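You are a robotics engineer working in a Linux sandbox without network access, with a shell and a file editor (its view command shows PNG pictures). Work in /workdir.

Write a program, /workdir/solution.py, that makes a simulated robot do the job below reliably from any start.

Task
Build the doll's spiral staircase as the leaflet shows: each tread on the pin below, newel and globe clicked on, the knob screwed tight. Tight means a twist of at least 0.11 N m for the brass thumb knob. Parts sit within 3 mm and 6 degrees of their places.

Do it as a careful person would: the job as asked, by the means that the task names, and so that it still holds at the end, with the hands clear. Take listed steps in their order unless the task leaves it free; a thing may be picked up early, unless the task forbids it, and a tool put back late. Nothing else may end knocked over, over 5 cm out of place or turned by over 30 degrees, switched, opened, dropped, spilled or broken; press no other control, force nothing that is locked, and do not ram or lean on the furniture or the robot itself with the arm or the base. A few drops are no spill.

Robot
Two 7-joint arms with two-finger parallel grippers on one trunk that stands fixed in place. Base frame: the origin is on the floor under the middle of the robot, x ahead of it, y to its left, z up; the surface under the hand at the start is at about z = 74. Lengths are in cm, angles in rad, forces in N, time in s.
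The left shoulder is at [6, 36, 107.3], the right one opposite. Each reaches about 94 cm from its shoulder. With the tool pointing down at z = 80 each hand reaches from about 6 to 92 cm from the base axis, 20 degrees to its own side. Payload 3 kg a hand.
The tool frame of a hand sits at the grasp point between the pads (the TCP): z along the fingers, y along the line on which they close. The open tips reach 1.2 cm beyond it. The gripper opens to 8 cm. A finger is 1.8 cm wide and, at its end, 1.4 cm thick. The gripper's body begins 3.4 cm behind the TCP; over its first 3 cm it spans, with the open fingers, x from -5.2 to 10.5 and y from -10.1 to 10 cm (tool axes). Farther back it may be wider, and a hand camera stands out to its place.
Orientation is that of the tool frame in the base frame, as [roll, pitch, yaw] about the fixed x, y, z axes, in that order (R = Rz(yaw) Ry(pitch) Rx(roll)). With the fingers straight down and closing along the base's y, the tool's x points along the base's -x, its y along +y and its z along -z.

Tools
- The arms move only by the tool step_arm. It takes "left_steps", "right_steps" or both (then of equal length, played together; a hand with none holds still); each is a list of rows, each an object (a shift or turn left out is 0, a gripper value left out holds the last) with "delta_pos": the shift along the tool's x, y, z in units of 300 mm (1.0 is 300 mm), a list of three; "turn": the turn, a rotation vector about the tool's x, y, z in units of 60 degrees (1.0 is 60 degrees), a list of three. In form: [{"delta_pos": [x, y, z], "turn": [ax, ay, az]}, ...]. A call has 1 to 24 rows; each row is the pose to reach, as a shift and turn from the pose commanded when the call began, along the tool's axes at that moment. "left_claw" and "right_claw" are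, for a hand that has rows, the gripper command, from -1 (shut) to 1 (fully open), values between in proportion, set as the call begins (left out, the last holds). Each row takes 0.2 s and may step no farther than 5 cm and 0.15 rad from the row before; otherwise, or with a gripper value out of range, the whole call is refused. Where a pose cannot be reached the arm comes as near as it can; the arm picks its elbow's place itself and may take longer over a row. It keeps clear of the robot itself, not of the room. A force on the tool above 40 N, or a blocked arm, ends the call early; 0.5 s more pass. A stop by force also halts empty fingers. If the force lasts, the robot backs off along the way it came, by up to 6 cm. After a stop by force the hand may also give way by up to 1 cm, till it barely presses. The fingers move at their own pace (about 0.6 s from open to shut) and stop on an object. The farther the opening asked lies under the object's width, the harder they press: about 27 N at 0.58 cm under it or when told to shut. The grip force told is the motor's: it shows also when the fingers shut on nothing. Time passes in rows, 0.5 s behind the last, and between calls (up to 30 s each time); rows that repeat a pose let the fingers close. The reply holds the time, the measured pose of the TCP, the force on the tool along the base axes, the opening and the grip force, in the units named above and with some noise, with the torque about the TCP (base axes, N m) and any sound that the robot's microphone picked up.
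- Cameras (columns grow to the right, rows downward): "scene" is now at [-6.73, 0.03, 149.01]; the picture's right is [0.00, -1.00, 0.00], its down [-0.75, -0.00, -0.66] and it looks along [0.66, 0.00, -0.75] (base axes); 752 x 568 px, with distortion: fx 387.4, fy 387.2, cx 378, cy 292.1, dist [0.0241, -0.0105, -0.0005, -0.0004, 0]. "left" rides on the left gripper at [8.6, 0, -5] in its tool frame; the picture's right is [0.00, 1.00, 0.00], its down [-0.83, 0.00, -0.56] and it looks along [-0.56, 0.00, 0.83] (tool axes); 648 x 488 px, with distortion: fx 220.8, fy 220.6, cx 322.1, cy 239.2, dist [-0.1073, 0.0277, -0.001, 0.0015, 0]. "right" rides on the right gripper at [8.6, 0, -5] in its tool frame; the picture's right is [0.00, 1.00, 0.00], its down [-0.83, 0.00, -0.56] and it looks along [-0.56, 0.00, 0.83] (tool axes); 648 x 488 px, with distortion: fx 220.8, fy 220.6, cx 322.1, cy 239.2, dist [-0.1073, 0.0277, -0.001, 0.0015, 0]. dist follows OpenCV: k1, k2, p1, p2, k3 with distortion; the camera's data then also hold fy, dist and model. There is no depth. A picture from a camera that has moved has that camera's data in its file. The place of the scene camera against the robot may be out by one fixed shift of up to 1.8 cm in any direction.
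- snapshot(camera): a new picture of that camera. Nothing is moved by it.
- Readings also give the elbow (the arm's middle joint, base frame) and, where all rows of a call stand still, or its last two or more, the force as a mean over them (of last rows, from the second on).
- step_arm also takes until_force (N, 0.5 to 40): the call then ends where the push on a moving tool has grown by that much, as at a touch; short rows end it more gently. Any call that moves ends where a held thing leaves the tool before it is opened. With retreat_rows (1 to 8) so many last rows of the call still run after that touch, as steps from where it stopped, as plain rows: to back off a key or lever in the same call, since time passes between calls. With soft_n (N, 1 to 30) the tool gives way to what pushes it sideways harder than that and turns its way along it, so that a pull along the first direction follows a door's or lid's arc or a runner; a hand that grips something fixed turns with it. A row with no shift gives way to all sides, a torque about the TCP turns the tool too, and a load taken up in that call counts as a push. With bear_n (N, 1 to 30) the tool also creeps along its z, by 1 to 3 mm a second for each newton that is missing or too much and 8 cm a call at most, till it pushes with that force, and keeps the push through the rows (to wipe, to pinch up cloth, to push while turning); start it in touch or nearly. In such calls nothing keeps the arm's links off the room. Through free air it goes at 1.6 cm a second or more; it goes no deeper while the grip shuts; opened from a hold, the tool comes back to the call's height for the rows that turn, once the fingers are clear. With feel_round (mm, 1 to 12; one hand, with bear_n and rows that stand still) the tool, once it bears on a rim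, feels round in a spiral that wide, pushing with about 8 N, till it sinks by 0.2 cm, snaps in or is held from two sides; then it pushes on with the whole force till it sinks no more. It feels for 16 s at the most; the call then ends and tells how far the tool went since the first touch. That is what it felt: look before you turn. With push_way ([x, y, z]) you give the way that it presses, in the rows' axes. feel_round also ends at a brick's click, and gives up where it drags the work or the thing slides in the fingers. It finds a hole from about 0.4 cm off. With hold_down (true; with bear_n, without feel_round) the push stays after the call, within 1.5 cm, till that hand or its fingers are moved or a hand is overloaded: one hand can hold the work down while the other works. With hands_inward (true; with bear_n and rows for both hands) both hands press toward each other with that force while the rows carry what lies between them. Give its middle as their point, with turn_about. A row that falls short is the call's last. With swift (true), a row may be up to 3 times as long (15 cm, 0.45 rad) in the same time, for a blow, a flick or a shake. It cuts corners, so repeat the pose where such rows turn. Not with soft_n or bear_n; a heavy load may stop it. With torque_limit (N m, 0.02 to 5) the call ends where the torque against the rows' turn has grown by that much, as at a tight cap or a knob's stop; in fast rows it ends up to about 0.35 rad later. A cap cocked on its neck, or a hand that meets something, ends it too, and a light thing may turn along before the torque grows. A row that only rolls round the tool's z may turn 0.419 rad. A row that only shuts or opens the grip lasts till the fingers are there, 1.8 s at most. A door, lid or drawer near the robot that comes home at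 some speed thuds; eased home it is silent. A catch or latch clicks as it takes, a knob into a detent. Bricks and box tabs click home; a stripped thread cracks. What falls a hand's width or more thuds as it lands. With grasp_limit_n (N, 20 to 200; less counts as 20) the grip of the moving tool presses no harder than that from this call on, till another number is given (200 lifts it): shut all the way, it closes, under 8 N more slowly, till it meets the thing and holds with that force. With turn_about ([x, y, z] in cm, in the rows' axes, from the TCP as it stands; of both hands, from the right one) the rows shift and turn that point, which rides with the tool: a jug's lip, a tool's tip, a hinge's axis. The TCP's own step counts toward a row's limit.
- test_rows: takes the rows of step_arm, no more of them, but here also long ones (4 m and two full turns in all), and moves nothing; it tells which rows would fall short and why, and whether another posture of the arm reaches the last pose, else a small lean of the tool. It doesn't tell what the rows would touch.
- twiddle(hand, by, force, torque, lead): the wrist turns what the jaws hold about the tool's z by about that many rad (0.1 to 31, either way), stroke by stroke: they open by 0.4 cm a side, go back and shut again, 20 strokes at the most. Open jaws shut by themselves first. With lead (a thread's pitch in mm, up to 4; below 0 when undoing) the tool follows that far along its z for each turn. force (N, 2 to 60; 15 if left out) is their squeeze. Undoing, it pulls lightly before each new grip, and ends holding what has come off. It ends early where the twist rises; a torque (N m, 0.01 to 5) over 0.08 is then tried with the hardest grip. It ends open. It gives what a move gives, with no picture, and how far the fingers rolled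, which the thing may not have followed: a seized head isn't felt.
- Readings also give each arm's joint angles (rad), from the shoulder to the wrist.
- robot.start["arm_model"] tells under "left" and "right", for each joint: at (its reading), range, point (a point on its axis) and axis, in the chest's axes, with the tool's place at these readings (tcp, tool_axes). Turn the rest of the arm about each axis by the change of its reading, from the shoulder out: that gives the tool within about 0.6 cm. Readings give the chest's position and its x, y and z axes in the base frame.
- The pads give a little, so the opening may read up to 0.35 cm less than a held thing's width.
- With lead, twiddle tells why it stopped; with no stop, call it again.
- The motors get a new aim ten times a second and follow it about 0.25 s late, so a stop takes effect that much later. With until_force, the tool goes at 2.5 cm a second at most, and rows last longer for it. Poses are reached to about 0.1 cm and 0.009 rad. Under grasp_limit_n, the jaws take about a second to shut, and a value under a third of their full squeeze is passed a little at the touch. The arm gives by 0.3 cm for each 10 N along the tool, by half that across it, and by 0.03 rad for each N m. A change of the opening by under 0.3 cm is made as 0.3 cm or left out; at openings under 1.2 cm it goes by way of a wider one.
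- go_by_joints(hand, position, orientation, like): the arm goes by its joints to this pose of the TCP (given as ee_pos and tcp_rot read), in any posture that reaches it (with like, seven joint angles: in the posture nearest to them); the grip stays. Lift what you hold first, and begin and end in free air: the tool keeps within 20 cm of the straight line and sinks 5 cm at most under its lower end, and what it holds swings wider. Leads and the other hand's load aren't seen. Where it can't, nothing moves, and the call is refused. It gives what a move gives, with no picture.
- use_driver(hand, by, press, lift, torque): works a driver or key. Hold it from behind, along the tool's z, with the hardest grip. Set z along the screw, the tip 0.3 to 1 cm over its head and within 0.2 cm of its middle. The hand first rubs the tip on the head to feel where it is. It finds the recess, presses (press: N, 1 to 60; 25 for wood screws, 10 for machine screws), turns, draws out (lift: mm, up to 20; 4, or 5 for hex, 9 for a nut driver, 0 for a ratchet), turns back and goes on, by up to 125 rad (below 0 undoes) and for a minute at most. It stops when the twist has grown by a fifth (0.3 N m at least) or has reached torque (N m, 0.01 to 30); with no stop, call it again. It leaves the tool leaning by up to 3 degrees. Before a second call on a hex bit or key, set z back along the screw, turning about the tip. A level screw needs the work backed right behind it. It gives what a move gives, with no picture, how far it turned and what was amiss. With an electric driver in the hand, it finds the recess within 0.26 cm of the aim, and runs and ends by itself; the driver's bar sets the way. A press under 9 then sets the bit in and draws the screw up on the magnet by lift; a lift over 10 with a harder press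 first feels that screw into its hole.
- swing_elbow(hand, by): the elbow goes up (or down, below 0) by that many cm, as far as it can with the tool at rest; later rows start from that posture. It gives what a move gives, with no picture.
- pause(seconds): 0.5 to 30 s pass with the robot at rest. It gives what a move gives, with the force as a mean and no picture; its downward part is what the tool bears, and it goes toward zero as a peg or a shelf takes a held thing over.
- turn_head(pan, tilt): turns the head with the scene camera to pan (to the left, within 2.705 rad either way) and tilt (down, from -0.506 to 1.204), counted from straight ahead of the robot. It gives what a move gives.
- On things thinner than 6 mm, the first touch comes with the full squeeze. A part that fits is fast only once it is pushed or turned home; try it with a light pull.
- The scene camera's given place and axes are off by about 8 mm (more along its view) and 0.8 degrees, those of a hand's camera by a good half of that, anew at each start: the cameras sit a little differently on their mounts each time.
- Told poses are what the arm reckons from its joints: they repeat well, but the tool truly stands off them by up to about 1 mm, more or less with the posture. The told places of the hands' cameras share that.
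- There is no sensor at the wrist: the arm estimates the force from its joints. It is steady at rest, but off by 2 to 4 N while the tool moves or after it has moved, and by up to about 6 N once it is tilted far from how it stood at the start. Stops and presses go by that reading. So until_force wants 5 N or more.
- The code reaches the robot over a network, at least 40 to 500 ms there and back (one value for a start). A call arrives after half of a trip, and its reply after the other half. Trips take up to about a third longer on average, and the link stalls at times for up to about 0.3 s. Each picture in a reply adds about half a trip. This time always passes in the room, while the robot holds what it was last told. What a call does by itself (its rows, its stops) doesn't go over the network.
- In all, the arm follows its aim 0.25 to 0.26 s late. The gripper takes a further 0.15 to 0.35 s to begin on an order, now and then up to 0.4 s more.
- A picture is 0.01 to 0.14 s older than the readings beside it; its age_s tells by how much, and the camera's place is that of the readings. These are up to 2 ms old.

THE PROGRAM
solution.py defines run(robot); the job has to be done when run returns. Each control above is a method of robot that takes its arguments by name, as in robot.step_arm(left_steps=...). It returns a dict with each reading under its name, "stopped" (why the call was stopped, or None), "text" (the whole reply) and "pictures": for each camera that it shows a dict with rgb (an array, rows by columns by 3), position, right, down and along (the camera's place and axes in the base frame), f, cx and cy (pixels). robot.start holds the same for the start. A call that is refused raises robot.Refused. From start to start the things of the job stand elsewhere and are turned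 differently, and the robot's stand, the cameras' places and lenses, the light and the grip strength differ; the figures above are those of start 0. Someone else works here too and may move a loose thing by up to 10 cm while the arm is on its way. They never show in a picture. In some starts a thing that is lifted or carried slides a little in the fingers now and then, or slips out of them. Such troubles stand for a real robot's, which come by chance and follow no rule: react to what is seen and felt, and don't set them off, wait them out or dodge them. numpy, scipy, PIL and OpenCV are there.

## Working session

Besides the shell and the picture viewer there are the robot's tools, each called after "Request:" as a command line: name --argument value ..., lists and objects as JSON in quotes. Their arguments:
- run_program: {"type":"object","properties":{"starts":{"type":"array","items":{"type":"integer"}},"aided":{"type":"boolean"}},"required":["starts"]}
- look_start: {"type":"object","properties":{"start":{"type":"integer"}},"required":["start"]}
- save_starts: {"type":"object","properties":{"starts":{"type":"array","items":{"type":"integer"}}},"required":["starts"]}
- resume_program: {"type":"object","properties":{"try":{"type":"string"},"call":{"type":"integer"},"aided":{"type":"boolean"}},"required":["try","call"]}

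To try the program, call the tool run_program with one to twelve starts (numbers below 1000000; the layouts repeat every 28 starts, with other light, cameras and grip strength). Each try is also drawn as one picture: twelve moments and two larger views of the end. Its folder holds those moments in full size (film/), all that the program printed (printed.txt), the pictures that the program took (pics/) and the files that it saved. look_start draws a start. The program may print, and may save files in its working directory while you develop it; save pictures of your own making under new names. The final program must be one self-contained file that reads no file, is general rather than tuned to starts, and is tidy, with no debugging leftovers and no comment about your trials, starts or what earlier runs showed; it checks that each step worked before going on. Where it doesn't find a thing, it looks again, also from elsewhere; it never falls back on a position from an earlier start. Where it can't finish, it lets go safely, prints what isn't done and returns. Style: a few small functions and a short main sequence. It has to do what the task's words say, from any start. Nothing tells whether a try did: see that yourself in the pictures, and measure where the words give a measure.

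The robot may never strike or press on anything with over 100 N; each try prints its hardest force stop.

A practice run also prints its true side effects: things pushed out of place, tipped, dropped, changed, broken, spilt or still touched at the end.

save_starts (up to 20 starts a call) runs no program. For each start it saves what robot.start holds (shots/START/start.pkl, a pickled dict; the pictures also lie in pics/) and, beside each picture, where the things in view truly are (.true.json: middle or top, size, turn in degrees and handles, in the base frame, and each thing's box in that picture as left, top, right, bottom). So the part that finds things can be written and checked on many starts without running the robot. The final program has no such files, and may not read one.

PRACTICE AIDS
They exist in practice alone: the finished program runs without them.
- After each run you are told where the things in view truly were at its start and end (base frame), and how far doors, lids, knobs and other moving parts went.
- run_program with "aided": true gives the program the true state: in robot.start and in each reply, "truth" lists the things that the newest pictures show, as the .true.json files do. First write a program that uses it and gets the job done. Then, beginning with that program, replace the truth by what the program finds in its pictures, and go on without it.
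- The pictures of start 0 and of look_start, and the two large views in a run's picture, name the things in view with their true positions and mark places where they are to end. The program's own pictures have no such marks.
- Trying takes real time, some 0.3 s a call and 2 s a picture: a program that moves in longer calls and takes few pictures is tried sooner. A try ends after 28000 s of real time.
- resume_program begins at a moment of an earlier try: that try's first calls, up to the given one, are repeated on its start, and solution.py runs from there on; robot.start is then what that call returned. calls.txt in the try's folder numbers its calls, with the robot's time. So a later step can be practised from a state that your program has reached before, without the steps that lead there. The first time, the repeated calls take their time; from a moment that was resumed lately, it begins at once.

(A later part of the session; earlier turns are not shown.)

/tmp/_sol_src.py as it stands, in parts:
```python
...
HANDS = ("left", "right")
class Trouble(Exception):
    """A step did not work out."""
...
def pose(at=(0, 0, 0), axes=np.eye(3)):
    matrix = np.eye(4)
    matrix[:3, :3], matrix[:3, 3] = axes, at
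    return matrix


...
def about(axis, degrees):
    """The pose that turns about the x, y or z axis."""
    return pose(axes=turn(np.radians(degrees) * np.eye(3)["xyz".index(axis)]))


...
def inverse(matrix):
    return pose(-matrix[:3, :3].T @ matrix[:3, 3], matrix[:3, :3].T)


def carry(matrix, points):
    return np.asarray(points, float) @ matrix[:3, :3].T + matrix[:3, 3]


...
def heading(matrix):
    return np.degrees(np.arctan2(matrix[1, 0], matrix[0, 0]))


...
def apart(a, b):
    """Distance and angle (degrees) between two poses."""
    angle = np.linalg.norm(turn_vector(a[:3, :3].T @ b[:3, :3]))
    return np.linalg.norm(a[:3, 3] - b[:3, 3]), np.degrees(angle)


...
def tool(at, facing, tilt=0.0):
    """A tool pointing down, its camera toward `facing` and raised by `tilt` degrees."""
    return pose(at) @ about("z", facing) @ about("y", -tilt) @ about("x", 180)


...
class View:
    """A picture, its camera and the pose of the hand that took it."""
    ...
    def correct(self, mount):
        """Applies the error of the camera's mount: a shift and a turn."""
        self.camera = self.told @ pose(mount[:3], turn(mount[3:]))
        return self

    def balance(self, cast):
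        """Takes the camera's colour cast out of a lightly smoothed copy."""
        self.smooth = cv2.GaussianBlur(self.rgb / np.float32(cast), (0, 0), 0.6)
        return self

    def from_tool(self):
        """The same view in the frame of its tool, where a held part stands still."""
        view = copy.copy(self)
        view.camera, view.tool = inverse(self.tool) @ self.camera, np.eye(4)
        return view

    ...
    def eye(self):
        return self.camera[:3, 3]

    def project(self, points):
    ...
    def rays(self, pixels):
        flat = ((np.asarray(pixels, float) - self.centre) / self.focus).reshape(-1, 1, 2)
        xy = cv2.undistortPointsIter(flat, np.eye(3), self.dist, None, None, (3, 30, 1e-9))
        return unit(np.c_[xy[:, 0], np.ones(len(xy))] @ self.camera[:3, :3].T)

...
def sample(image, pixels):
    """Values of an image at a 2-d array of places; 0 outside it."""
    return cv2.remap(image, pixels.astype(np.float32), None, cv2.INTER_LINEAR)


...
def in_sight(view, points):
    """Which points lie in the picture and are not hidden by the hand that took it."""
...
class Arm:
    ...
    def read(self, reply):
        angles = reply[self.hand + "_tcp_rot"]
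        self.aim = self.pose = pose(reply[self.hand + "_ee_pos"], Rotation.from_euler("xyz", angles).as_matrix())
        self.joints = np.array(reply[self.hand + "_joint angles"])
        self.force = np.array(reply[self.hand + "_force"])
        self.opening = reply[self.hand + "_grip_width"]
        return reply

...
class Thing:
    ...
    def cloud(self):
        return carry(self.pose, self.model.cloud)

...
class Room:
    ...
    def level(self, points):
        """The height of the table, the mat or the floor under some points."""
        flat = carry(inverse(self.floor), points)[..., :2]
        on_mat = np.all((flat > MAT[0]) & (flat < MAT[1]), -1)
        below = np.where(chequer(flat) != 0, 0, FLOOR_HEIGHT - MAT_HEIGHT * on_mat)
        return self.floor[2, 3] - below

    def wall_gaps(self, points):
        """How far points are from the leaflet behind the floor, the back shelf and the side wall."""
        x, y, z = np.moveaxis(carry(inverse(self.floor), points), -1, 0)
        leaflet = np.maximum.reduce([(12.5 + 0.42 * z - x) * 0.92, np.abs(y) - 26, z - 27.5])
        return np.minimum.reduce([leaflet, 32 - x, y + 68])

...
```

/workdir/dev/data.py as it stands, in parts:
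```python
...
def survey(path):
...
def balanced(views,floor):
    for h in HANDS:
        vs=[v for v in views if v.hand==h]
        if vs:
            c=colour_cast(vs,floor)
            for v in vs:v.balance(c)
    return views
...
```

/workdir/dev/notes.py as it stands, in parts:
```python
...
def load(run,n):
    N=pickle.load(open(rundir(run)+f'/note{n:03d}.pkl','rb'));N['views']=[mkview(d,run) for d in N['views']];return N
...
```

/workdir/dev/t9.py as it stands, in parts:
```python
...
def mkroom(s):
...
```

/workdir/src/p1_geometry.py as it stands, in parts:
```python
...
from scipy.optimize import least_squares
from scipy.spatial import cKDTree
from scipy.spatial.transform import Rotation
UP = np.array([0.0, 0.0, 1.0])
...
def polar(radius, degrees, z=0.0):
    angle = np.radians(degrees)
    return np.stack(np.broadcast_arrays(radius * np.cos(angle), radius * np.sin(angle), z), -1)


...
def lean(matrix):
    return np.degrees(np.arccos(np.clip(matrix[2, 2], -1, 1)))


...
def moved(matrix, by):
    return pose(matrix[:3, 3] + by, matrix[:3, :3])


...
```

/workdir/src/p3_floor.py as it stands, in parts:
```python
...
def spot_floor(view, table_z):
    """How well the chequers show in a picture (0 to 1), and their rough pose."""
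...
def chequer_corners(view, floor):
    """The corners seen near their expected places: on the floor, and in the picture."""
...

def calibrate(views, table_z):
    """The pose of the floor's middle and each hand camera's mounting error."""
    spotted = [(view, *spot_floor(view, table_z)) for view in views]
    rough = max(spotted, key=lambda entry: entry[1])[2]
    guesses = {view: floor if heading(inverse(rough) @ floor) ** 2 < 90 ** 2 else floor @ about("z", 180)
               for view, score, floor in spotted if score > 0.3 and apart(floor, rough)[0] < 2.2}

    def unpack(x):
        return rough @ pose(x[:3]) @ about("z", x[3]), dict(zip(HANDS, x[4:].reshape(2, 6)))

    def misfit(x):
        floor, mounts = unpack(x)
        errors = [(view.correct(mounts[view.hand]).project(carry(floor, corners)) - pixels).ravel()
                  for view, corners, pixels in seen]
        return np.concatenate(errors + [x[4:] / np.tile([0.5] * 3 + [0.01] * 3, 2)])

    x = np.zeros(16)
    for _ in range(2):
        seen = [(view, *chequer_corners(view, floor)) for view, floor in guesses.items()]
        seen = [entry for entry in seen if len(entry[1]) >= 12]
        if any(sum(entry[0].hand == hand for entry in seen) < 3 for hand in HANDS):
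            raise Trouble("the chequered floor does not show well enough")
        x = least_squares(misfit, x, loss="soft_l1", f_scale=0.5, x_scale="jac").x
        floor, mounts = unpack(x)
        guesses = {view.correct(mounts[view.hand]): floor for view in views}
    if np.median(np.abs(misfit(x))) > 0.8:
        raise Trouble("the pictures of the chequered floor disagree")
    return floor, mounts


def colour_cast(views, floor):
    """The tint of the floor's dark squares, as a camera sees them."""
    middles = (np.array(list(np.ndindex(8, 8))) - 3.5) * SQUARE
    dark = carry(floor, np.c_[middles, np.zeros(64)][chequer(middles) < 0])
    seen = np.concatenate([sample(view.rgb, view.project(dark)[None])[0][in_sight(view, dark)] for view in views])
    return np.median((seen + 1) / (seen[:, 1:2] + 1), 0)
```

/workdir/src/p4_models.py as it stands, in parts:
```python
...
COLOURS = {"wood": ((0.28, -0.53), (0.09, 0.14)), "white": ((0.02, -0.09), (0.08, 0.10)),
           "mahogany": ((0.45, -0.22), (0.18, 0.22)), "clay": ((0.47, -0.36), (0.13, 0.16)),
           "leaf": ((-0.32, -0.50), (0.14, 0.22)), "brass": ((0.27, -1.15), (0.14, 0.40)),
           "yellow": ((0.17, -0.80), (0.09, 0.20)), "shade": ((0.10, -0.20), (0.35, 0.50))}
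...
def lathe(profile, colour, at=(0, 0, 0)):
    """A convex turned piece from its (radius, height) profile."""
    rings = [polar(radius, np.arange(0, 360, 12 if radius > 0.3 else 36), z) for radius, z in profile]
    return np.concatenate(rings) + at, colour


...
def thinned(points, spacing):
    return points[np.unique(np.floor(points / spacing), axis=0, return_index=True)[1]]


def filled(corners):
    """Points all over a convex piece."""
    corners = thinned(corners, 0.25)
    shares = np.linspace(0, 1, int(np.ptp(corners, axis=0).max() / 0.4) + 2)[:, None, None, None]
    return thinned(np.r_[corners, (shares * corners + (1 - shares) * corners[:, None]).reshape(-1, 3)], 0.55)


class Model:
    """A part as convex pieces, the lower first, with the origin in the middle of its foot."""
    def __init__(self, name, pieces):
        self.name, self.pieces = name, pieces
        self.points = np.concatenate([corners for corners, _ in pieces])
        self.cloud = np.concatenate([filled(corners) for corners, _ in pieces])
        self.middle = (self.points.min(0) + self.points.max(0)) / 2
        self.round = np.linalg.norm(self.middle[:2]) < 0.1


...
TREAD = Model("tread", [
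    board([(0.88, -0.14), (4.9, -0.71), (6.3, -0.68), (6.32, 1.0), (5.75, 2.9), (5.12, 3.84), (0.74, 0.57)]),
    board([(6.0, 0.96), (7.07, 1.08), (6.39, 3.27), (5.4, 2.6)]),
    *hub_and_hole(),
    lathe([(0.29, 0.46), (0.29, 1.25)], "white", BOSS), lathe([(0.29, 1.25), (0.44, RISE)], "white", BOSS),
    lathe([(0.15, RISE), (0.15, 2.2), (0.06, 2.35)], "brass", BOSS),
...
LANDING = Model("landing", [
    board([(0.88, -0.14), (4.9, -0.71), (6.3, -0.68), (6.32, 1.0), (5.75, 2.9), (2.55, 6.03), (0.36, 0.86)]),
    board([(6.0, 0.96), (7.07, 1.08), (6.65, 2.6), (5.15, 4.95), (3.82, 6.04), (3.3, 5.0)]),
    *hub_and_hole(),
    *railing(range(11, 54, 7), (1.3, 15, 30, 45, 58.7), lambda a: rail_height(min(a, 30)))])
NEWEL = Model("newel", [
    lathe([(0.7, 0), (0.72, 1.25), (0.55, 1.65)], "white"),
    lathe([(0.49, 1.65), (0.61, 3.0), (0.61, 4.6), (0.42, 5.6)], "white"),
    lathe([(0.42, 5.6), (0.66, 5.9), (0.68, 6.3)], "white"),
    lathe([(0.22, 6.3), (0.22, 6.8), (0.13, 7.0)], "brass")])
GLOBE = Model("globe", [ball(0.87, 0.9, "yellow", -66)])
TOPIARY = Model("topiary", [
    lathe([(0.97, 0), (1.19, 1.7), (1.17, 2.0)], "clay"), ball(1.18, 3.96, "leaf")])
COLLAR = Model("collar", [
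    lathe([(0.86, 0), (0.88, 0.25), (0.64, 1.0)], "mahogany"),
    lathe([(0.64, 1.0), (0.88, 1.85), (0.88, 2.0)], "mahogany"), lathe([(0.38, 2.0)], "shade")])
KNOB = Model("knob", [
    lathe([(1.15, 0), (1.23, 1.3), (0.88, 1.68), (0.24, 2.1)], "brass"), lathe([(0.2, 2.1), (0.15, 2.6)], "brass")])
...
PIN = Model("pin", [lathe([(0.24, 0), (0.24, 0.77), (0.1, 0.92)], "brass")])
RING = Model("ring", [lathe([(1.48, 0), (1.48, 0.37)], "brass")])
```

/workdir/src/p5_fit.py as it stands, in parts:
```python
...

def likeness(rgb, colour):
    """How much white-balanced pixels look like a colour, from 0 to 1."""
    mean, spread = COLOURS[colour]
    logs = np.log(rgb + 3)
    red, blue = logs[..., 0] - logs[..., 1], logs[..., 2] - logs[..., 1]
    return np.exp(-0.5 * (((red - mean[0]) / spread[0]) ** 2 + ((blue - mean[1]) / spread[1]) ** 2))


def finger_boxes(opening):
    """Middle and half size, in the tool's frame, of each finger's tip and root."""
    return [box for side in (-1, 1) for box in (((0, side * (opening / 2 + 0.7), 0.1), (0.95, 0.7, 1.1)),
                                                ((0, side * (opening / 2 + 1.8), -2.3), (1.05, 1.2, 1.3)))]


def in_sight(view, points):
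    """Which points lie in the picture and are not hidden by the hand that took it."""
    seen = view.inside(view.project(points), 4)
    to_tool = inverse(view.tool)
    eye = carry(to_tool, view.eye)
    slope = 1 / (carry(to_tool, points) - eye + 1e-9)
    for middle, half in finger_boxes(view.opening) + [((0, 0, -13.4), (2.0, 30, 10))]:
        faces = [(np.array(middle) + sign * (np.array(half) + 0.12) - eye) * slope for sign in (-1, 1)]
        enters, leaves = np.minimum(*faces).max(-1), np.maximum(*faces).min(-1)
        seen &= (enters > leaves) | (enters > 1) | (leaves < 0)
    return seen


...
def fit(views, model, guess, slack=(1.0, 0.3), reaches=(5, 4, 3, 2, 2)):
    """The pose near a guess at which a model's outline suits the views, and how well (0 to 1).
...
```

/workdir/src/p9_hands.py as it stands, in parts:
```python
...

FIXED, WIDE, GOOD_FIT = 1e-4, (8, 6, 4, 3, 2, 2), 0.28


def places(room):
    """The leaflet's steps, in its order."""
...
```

View /tmp/a.png

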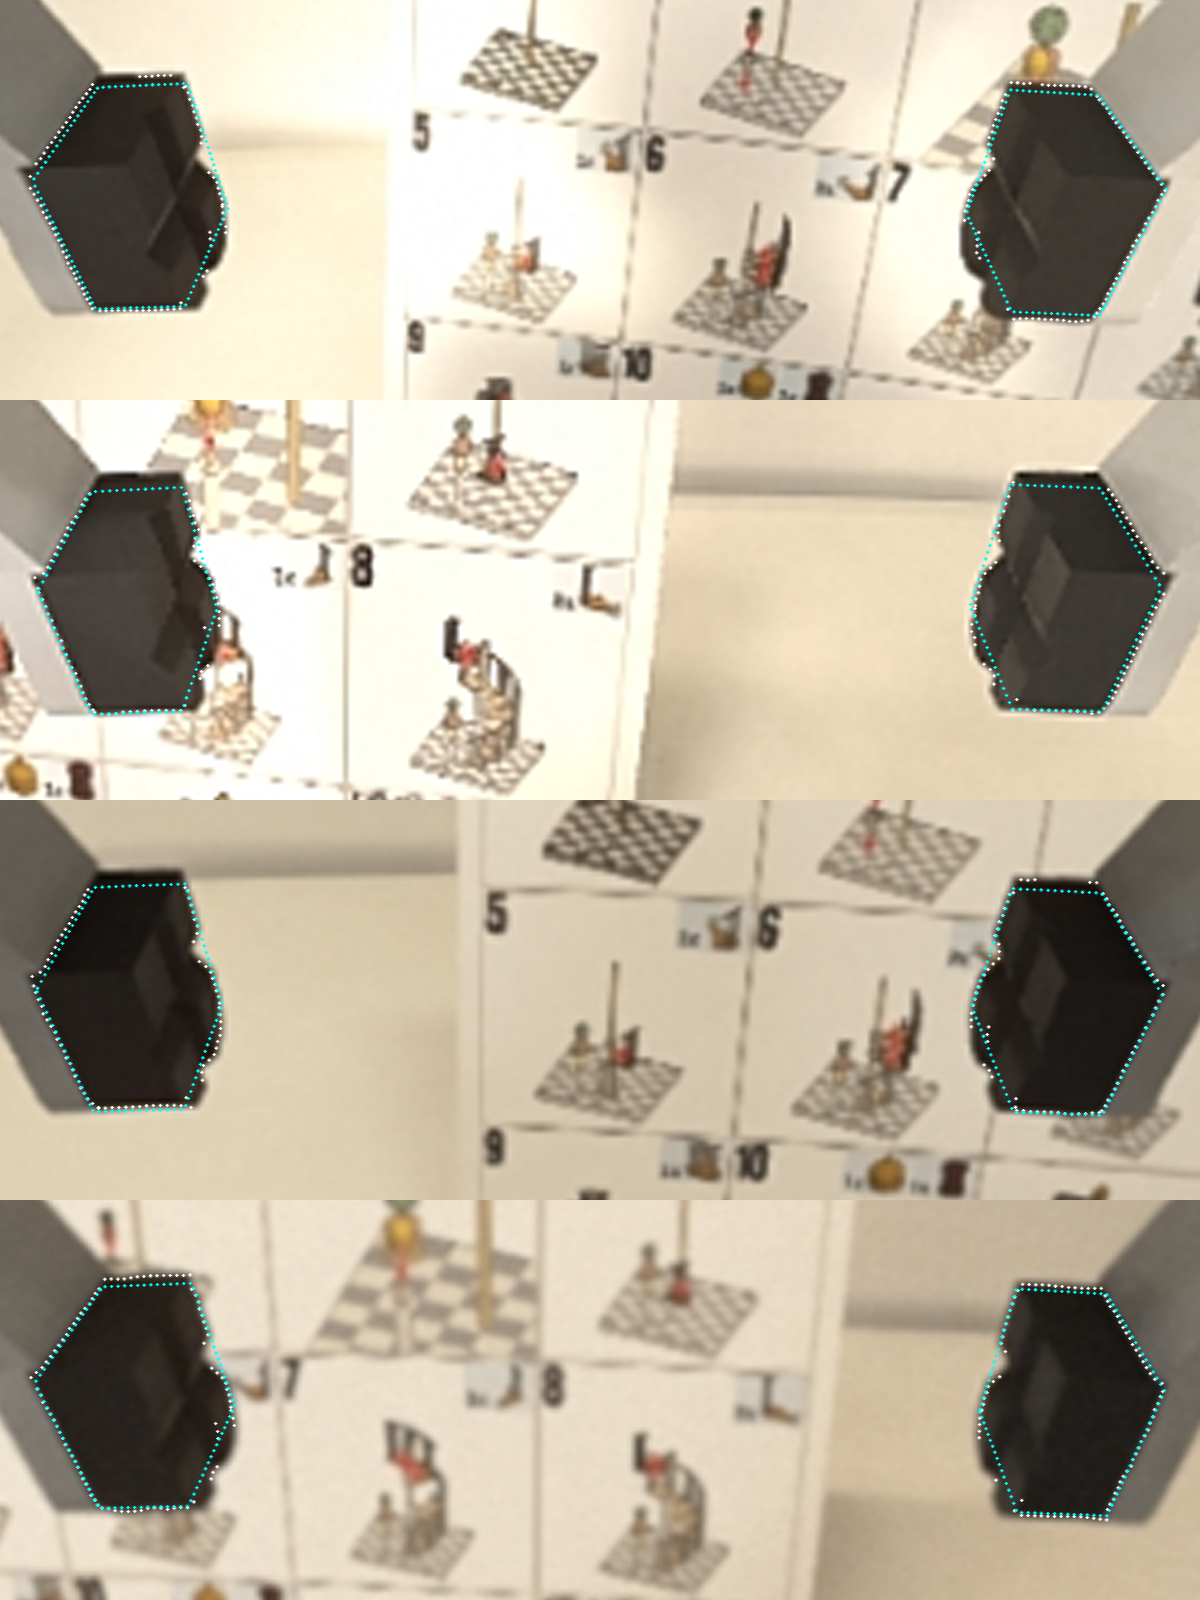

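```bash
cd /workdir && cat dev/x_survey.py && python - <<'E'
s=open('src/p4_models.py').read()
s=s.replace('''RING = Model("ring", [lathe([(1.48, 0), (1.48, 0.37)], "brass")])
''','''RING = Model("ring", [lathe([(1.48, 0), (1.48, 0.37)], "brass")])
# The dark pads of the fully open gripper, in the tool's frame.
PADS = Model("pads", [(np.array(list(itertools.product((-0.86, 0.86), sides, (-0.635, 0.855)))), "shade")
                      for sides in ((-4.91, -4.01), (4.01, 4.91))])
''')
open('src/p4_models.py','w').write(s)
s=open('src/p5_fit.py').read()
s=s.replace("def likeness(","FIXED, WIDE, GOOD_FIT = 1e-4, (8, 6, 4, 3, 2, 2), 0.26\n\n\ndef likeness(",1)
open('src/p5_fit.py','w').write(s)
s=open('src/p9_hands.py').read()
s=s.replace("FIXED, WIDE, GOOD_FIT = 1e-4, (8, 6, 4, 3, 2, 2), 0.28\n\n\n","")
open('src/p9_hands.py','w').write(s)
s=open('src/p3_floor.py').read()
a=s.index("def calibrate(");b=s.index("def colour_cast")
s=s[:a]+'''def spot_pads(views):
    """Where the point between the open pads lies in the frame of that hand's camera."""
    views = [view.from_tool() for view in views]
    for view in views:
        view.opening = np.nan
    at, _ = fit(views, PADS, np.eye(4), (0.5, FIXED), (16, 12) + WIDE)
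    return carry(inverse(views[0].camera), at[:3, 3])


def calibrate(views, table_z):
    """The pose of the floor's middle and each hand camera's mounting error."""
    spotted = [(view, *spot_floor(view, table_z)) for view in views]
    rough = max(spotted, key=lambda entry: entry[1])[2]
    guesses = {view: floor if abs(heading(inverse(rough) @ floor)) < 90 else floor @ about("z", 180)
               for view, score, floor in spotted if score > 0.3 and apart(floor, rough)[0] < 2.2}

    def unpack(x):
        return rough @ pose(x[:3]) @ about("z", x[3]), dict(zip(HANDS, x[4:].reshape(2, 6)))

    def misfit(x):
        floor, mounts = unpack(x)
        errors = [(view.correct(mounts[view.hand]).project(carry(floor, corners)) - pixels).ravel()
                  for view, corners, pixels in seen]
        errors += [300 * (carry(view.correct(mounts[view.hand]).camera, at) - view.tool[:3, 3]) for view, at in pads]
        return np.concatenate(errors + [x[4:] / np.tile([0.5] * 3 + [0.01] * 3, 2)])

    x, pads = np.zeros(16), []
    for _ in range(3):
        seen = [(view, *chequer_corners(view, floor)) for view, floor in guesses.items()]
        seen = [entry for entry in seen if len(entry[1]) >= 12]
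        if any(sum(entry[0].hand == hand for entry in seen) < 3 for hand in HANDS):
            raise Trouble("the chequered floor does not show well enough")
        x = least_squares(misfit, x, loss="soft_l1", f_scale=0.5, x_scale="jac").x
        floor, mounts = unpack(x)
        guesses = {view.correct(mounts[view.hand]): floor for view in views}
        own = [[view for view in views if view.hand == hand] for hand in HANDS]
        pads = [(some[0], spot_pads(some)) for some in own]
    if np.median(np.abs(misfit(x))) > 0.8:
        raise Trouble("the pictures of the chequered floor disagree")
    return floor, mounts


'''+s[b:]
s=s.replace("view.opening = np.nan","view.opening = None").replace("(16, 12) + WIDE","WIDE")
open('src/p3_floor.py','w').write(s)
s=open('src/p5_fit.py').read()
s=s.replace("""    for middle, half in finger_boxes(view.opening) + [((0, 0, -13.4), (2.0, 30, 10))]:""","""    fingers = [] if view.opening is None else finger_boxes(view.opening)
    for middle, half in fingers + [((0, 0, -13.4), (2.0, 30, 10))]:""")
open('src/p5_fit.py','w').write(s)
E
cat > /tmp/c1.py <<'E'
import sys;sys.path.insert(0,'/workdir/dev')
from data import *
for s in (3,5,10,14,17,21):
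    path=f'/workdir/runs/008_start{s}';f0,m0=pickle.load(open(path+'/cal.pkl','rb'))
    out,oj=pickle.load(open(path+'/survey.pkl','rb'))
    views=[View(o['pic'],o['hand'],o['tool']).balance(np.ones(3)) for o in out];t=time.time()
    f,m=calibrate(views,74);print(s,len(views),f0[:3,3],f[:3,3],round(heading(f),2),m['left']-m0['left'],m['right']-m0['right'],round(time.time()-t))
    pickle.dump((f,m),open(path+'/cal.pkl','wb'))
E
python /tmp/c1.py
```

```text
import pickle
CAMERA=np.array([8.6,0,-5.])
def camera_pose(eye,facing,tilt):
    t=tool((0,0,0),facing,tilt); t[:3,3]=np.array(eye)-t[:3,:3]@CAMERA; return t
def run(robot):
    arms={h:Arm(robot,h) for h in HANDS}
    sc,floor=max((spot_floor(View(p),74) for p in robot.start['pictures'].values()),key=lambda e:e[0])
    c=floor[:3,3]
    out=[]
    def go(a,g):
        j,_,sp=a.postures([g])
        r=a.follow(a.sweep(a.pose,g)+[g])
        d=apart(a.pose,g)
        if d[0]>.3 or r['stopped']: print('OFF',a.hand,g[:3,3],d,sp,r['stopped'],r['text'][-200:])
        out_j.append((a.hand,g,j[0],a.joints,sp[0]))
    out_j=[]
    def snap(a,name):
        r=robot.snapshot(camera=a.hand)
        out.append(dict(name=name,pic=r['pictures'][a.hand],hand=a.hand,tool=a.pose,opening=a.opening,truth=r.get('truth')))
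    for a in arms.values():
        g=a.pose.copy();g[2,3]=max(g[2,3],105);a.glide(g)
        go(a,tool((40,42*a.side,108),180))
    for a in arms.values():
        s=a.side
        for name,eye,f,t in [('s',(-24,32,34),180,5),('s',(-10,32,33),180,0),('s',(-10,15,33),180,0),('s',(-24,12,34),180,5),
                             ('c',(-18,0,33),180,25),('c',(-24,2,25),180,-25),('c',(-18,4,21),170,0),('c',(-12,12,21),135,5),('c',(-2,17,21),95,5),('c',(-6,18,33),110,30)]:
            go(a,camera_pose(c+np.array(eye)*[1,s,1],f*s,t)); snap(a,name)
        go(a,tool((40,42*a.side,108),180))
    pickle.dump((out,out_j),open('survey.pkl','wb'))
    views=[View(o['pic'],o['hand'],o['tool']) for o in out]
    floor,m=calibrate(views,74);print(floor[:3,3],heading(floor),m)
3 20 [55.408  7.033 76.353] [55.408  7.037 76.363] -0.05 [-0.03  -0.026  0.041 -0.001  0.     0.   ] [-0.024  0.082 -0.05   0.002  0.     0.   ] 3
5 20 [70.453 -2.901 76.405] [70.438 -2.914 76.383] -0.03 [-0.052 -0.116  0.026 -0.003  0.001  0.   ] [-0.018 -0.074 -0.063 -0.001 -0.    -0.   ] 3
10 20 [60.369  2.049 76.427] [60.368  2.029 76.393] 0.05 [-0.04   0.083  0.081  0.003  0.     0.   ] [-0.006 -0.03  -0.009 -0.    -0.001  0.   ] 3
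14 20 [75.398 -2.959 76.434] [75.41  -2.983 76.38 ] 0.02 [-0.027  0.009  0.092  0.001 -0.    -0.   ] [-0.074 -0.078  0.022 -0.002  0.001  0.   ] 3
17 20 [75.396 -8.013 76.335] [75.379 -8.027 76.392] 0.03 [-0.114  0.1   -0.077  0.002  0.002 -0.   ] [-0.003  0.074 -0.055  0.002 -0.    -0.   ] 3
21 20 [75.403 -8.017 76.361] [75.41  -8.023 76.352] -0.01 [ 0.089  0.053  0.089  0.001 -0.003  0.   ] [-0.014 -0.101 -0.024 -0.003  0.     0.   ] 3
```

```bash
cd /workdir && cat > src/p7s_search.py <<'E'
# ---------------------------------------------------------------- finding the loose parts

CELL, LAYER, LAYERS, BORDER = 0.3, 0.5, 14, 22
SEARCHED = ((-26, 22), (-54, 54))
KIT = {LANDING: 1, TREAD: 11, TOPIARY: 1, NEWEL: 1, KNOB: 1, GLOBE: 1, COLLAR: 1}
LEANS = {TOPIARY: (0, 90), NEWEL: (0, 90), KNOB: (0, 40, 90, 135), GLOBE: (0,), COLLAR: (0, 45, 90)}


def attitudes(model):
    """The ways in which a part can rest, with its middle over the origin."""
    if model.round:
        rests = [about("y", angle) for angle in LEANS[model]]
    else:
        hull, downs = ConvexHull(model.points).equations, [-UP]
        depths = -(hull[:, :3] @ model.cloud.mean(0) + hull[:, 3])
        for normal, depth in zip(hull[:, :3], depths):
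            if depth <= depths[hull[:, :3] @ normal > 0.95].min() and max(downs @ normal) < 0.95:
                downs.append(normal)
        rests = [pose(axes=Rotation.align_vectors([-UP], [down])[0].as_matrix()) for down in downs]
    for rest in rests:
        rest = moved(rest, -np.r_[carry(rest, model.middle)[:2], carry(rest, model.points)[:, 2].min()])
        for angle in range(0, 360, 15 if not model.round else 30 if lean(rest) > 1 else 360):
            yield about("z", angle) @ rest


def colour_volume(room, views):
    """Cells on the ground, and for each colour how much the cells above them look like it."""
    x, y = np.meshgrid(*(np.arange(*span, CELL) for span in SEARCHED), indexing="ij")
    ground = carry(room.floor, np.stack([x, y, 0 * x], -1))
    ground[..., 2] = room.level(ground)
    cells = np.concatenate([ground + (layer + 0.5) * LAYER * UP for layer in range(LAYERS)])
    sums, total = dict.fromkeys(COLOURS, 0.0), 1e-5
    for view in views:
        rows, cols = view.rgb.shape[:2]
        coarse = np.mgrid[4:cols:8, 4:rows:8].T
        clear = in_sight(view, view.eye + 30 * view.rays(coarse)).reshape(coarse.shape[:2])
        clear = cv2.resize(cv2.erode(np.float32(clear), None), (cols, rows))
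        pixels = np.float32(view.project(cells))
        weight = sample(clear, pixels) / np.float32(np.sum((cells - view.eye) ** 2, -1))
        total = total + weight
        sums = {colour: sums[colour] + weight * sample(likeness(view.smooth, colour), pixels) for colour in COLOURS}
    return ground, {colour: np.pad((sums[colour] / total).reshape(LAYERS, *x.shape), [(0, 0)] + [(BORDER, BORDER)] * 2)
                    for colour in COLOURS}


def resemblance(volume, model, attitude):
    """For each ground cell, how much more of the part's colours show within it than around it."""
    scores, shares = [], []
    for colour, inner in model.bulk.items():
        inner = carry(attitude, inner)
        around = (inner[:, None] + polar(0.9, np.arange(0, 360, 45))).reshape(-1, 3)
        around = thinned(around[cKDTree(inner[:, :2]).query(around[:, :2])[0] > 0.75], 0.9)
        rows, cols = np.array(volume[colour].shape[1:]) - 2 * BORDER
        means = []
        for points in (inner, around):
            layers = np.clip(points[:, 2] // LAYER, 0, LAYERS - 1).astype(int)
            corners = np.clip(np.rint(points[:, :2] / CELL).astype(int) + BORDER, 0, 2 * BORDER)
            means.append(sum(volume[colour][layer, row:row + rows, col:col + cols]
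                             for layer, (row, col) in zip(layers, corners)) / len(points))
        scores.append(means[0] - means[1])
        shares.append(len(inner) ** 0.5)
    return np.average(scores, 0, shares)


def candidates(room, ground, volume, model):
    """Likely spots for a part, the likeliest first, each as its best few rough poses."""
    rests = list(attitudes(model))
    scores = np.float32([resemblance(volume, model, rest) for rest in rests]) * (room.wall_gaps(ground) > 0)
    best = scores.max(0)
    while best.max() > 0.06:
        near = np.linalg.norm(ground - ground[np.unravel_index(best.argmax(), best.shape)], axis=2) < 1.8
        local = scores[:, near]
        guesses = [pose(ground[near][local[k].argmax()], room.floor[:3, :3]) @ rests[k] for k in np.argsort(-local.max(1))]
        yield best.max(), guesses
        best[near] = 0


def nearest_views(views, point, count):
    seeing = [view for view in views if in_sight(view, point[None])[0]]
    return sorted(seeing, key=lambda view: np.linalg.norm(view.eye - point))[:count]


def best_fit(views, model, guesses):
    """The best outline fit from several rough poses."""
    views = nearest_views(views, carry(guesses[0], model.middle), 6)
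    return max((fit(views, model, guess, (0.8, 0.25), (5, 4, 3, 2, 2)) for guess in guesses), key=lambda found: found[1])


def overlaps(thing, others):
    return any(np.mean(cKDTree(other.cloud).query(thing.cloud)[0] < 0.6) > 0.2 for other in others)
E
python - <<'E'
s=open('/workdir/src/p4_models.py').read()
s=s.replace('''        self.middle =''','''        thick = [piece for piece in pieces if np.ptp(piece[0], axis=0)[:2].min() > 0.95 and piece[1] != "mahogany" or name == "collar" and piece[1] != "shade"]
        self.bulk = {colour: thinned(np.concatenate([filled(c) for c, k in thick if k == colour]), 0.7) for _, colour in thick}
        self.middle =''')
open('/workdir/src/p4_models.py','w').write(s)
s=open('/workdir/src/p1_geometry.py').read()
s=s.replace("import cKDTree","import ConvexHull, cKDTree")
open('/workdir/src/p1_geometry.py','w').write(s)
E
cat > /tmp/s1.py <<'E'
import sys;sys.path.insert(0,'/workdir/dev')
from t9 import *
for m in KIT: print(m.name,{c:len(b) for c,b in m.bulk.items()},len(list(attitudes(m))),sorted({round(lean(a)) for a in attitudes(m)}))
for s in map(int,sys.argv[1:]):
    views,floor,T,_=survey(f'/workdir/runs/008_start{s}');balanced(views,floor)
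    room=mkroom(0);room.floor=floor;t=time.time()
    ground,vol=colour_volume(room,views);print(s,'vol',time.time()-t)
    for m,n in KIT.items():
        t=time.time();C=list(itertools.islice(candidates(room,ground,vol,m),n+5));o=[]
        for sc,g in C:
            mid=carry(g[0],m.middle);tr=min(T,key=lambda t:np.linalg.norm(np.array(t['centre'][:2])-mid[:2]));d=np.linalg.norm(np.array(tr['centre'][:2])-mid[:2])
            at,q=best_fit(views,m,g[:1])
            o.append(f"{sc:.2f}/{q:.2f}/{lean(g[0]):.0f}:{tr['name'].split()[-1][:4] if d<3 else (mid-floor[:3,3])[:2].round()}")
        print(' ',m.name,round(time.time()-t,1),' '.join(o))
E
python /tmp/s1.py 3 5 10
```

```text
landing {'wood': 69, 'white': 28} 240 [0, 86, 90, 98, 141, 156, 180]
tread {'wood': 45, 'white': 28} 240 [0, 86, 90, 97, 98, 119, 141, 156]
topiary {'clay': 29, 'leaf': 38} 13 [0, 90]
newel {'white': 42} 13 [0, 90]
knob {'brass': 43} 37 [0, 40, 90, 135]
globe {'yellow': 19} 1 [0]
collar {'mahogany': 27} 25 [0, 45, 90]
3 vol 2.085252046585083
  landing 1.8 0.46/0.27/0:trea 0.44/0.32/0:trea 0.44/0.29/0:trea 0.44/0.11/98:[-5. 11.] 0.43/0.33/0:trea 0.41/0.26/0:trea
  tread 2.5 0.57/0.34/0:trea 0.55/0.57/0:trea 0.53/0.61/0:trea 0.50/0.55/0:trea 0.49/0.61/0:trea 0.44/0.61/0:trea 0.43/0.20/98:[ 8. 17.] 0.43/0.12/98:[-5. 11.] 0.43/0.48/0:trea 0.42/0.11/97:trea 0.42/0.15/98:[ -1. -20.] 0.41/0.55/0:trea 0.40/0.13/97:trea 0.40/0.15/98:[-20. -19.] 0.40/0.21/98:[ 8. 17.] 0.39/0.09/97:trea
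  topiary 0.3 0.51/0.60/0:topi 0.21/0.60/0:topi 0.18/0.60/0:topi 0.17/0.60/0:topi 0.16/0.61/0:topi 0.15/0.61/0:topi
  newel 0.3 0.60/0.78/0:post 0.54/0.02/90:[ 18. -53.] 0.52/0.13/90:[-25. -50.] 0.51/0.04/90:[-23. -53.] 0.51/0.21/0:[-24.  53.] 0.51/0.04/90:[ 21. -51.]
  knob 0.3 0.64/0.36/135:knob 0.20/0.36/135:knob 0.19/0.10/135:trea 0.19/0.11/135:trea 0.18/0.11/135:trea 0.18/0.14/90:[ 1. -0.]
  globe 0.2 0.41/0.40/0:[-11.   0.] 0.29/0.24/0:knob 0.14/0.09/0:trea 0.14/0.16/0:[1. 1.] 0.11/0.07/0:trea 0.11/0.06/0:trea
  collar 0.3 0.44/0.23/45:topi 0.42/0.64/0:coll 0.23/0.10/0:[-25.  53.] 0.20/0.09/0:[-25.  48.] 0.19/0.09/0:[-25.  31.] 0.19/0.09/0:[-25.  34.]
5 vol 2.107254981994629
  landing 1.8 0.52/0.27/0:land 0.46/0.24/0:trea 0.45/0.28/0:trea 0.44/0.24/0:trea 0.42/0.25/0:trea 0.41/0.27/0:trea
  tread 2.6 0.58/0.48/0:trea 0.56/0.43/0:trea 0.55/0.47/0:trea 0.52/0.44/0:trea 0.51/0.48/0:trea 0.49/0.48/0:trea 0.45/0.44/0:trea 0.45/0.23/0:land 0.44/0.16/97:trea 0.44/0.13/98:[ -7. -25.] 0.44/0.42/0:trea 0.42/0.15/98:[-0. 19.] 0.42/0.29/0:trea 0.41/0.48/0:trea 0.40/0.12/0:trea 0.40/0.44/0:trea
  topiary 0.3 0.39/0.55/90:topi 0.23/0.55/90:topi 0.23/0.27/0:topi 0.22/0.55/90:topi 0.21/0.27/0:topi 0.20/0.55/90:topi
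  newel 0.3 0.59/0.22/0:[-24.  53.] 0.58/0.02/0:[21. 53.] 0.58/0.61/0:post 0.55/0.01/90:[21. 50.] 0.54/0.10/90:[-21.  53.] 0.51/0.06/90:[ 18. -53.]
  knob 0.3 0.57/0.51/0:knob 0.20/0.10/135:trea 0.19/0.38/40:knob 0.18/0.08/0:trea 0.18/0.08/135:trea 0.17/0.38/40:knob
  globe 0.2 0.38/0.45/0:[-12. -14.] 0.17/0.22/0:knob 0.13/0.15/0:[1. 1.] 0.10/0.07/0:trea 0.10/0.07/0:trea 0.09/0.08/0:trea
  collar 0.3 0.52/0.26/45:topi 0.33/0.50/0:coll 0.21/0.08/0:[-25.  53.] 0.20/0.24/45:topi 0.19/0.09/0:[-25.  49.] 0.18/0.07/90:[-25.   0.]
10 vol 1.7820351123809814
  landing 1.7 0.48/0.27/0:trea 0.47/0.27/0:trea 0.45/0.35/0:trea 0.43/0.21/0:trea 0.43/0.32/0:trea 0.42/0.27/0:trea
  tread 2.4 0.58/0.44/0:trea 0.58/0.48/0:trea 0.54/0.55/0:trea 0.54/0.41/0:trea 0.54/0.50/0:trea 0.53/0.41/0:trea 0.52/0.26/0:trea 0.49/0.38/0:trea 0.47/0.30/0:trea 0.46/0.10/97:trea 0.45/0.12/98:[-19.  17.] 0.45/0.55/0:trea 0.44/0.20/98:[-2. 31.] 0.44/0.41/0:trea 0.43/0.40/0:trea 0.43/0.09/119:[-10. -18.]
  topiary 0.3 0.47/0.45/0:topi 0.21/0.13/90:coll 0.21/0.17/90:coll 0.18/0.16/90:coll 0.17/0.07/0:coll 0.16/0.18/90:coll
  newel 0.3 0.58/0.70/0:post 0.55/0.23/0:[-23.  53.] 0.51/0.03/0:[21. 53.] 0.51/0.09/90:[-20.  53.] 0.48/0.03/90:[21. 50.] 0.47/0.14/90:[-25. -50.]
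  knob 0.3 0.57/0.44/40:knob 0.23/0.53/40:knob 0.18/0.08/40:trea 0.18/0.11/135:trea 0.18/0.08/135:trea 0.17/0.11/135:trea
  globe 0.2 0.47/0.46/0:[-12.   8.] 0.21/0.39/0:knob 0.13/0.11/0:[1. 1.] 0.09/0.39/0:knob 0.08/0.06/0:trea 0.08/0.08/0:trea
  collar 0.3 0.41/0.16/45:coll 0.40/0.16/0:topi 0.27/0.11/0:[-25.  53.] 0.25/0.19/45:coll 0.22/0.11/0:[-25.  47.] 0.21/0.09/0:knob
```

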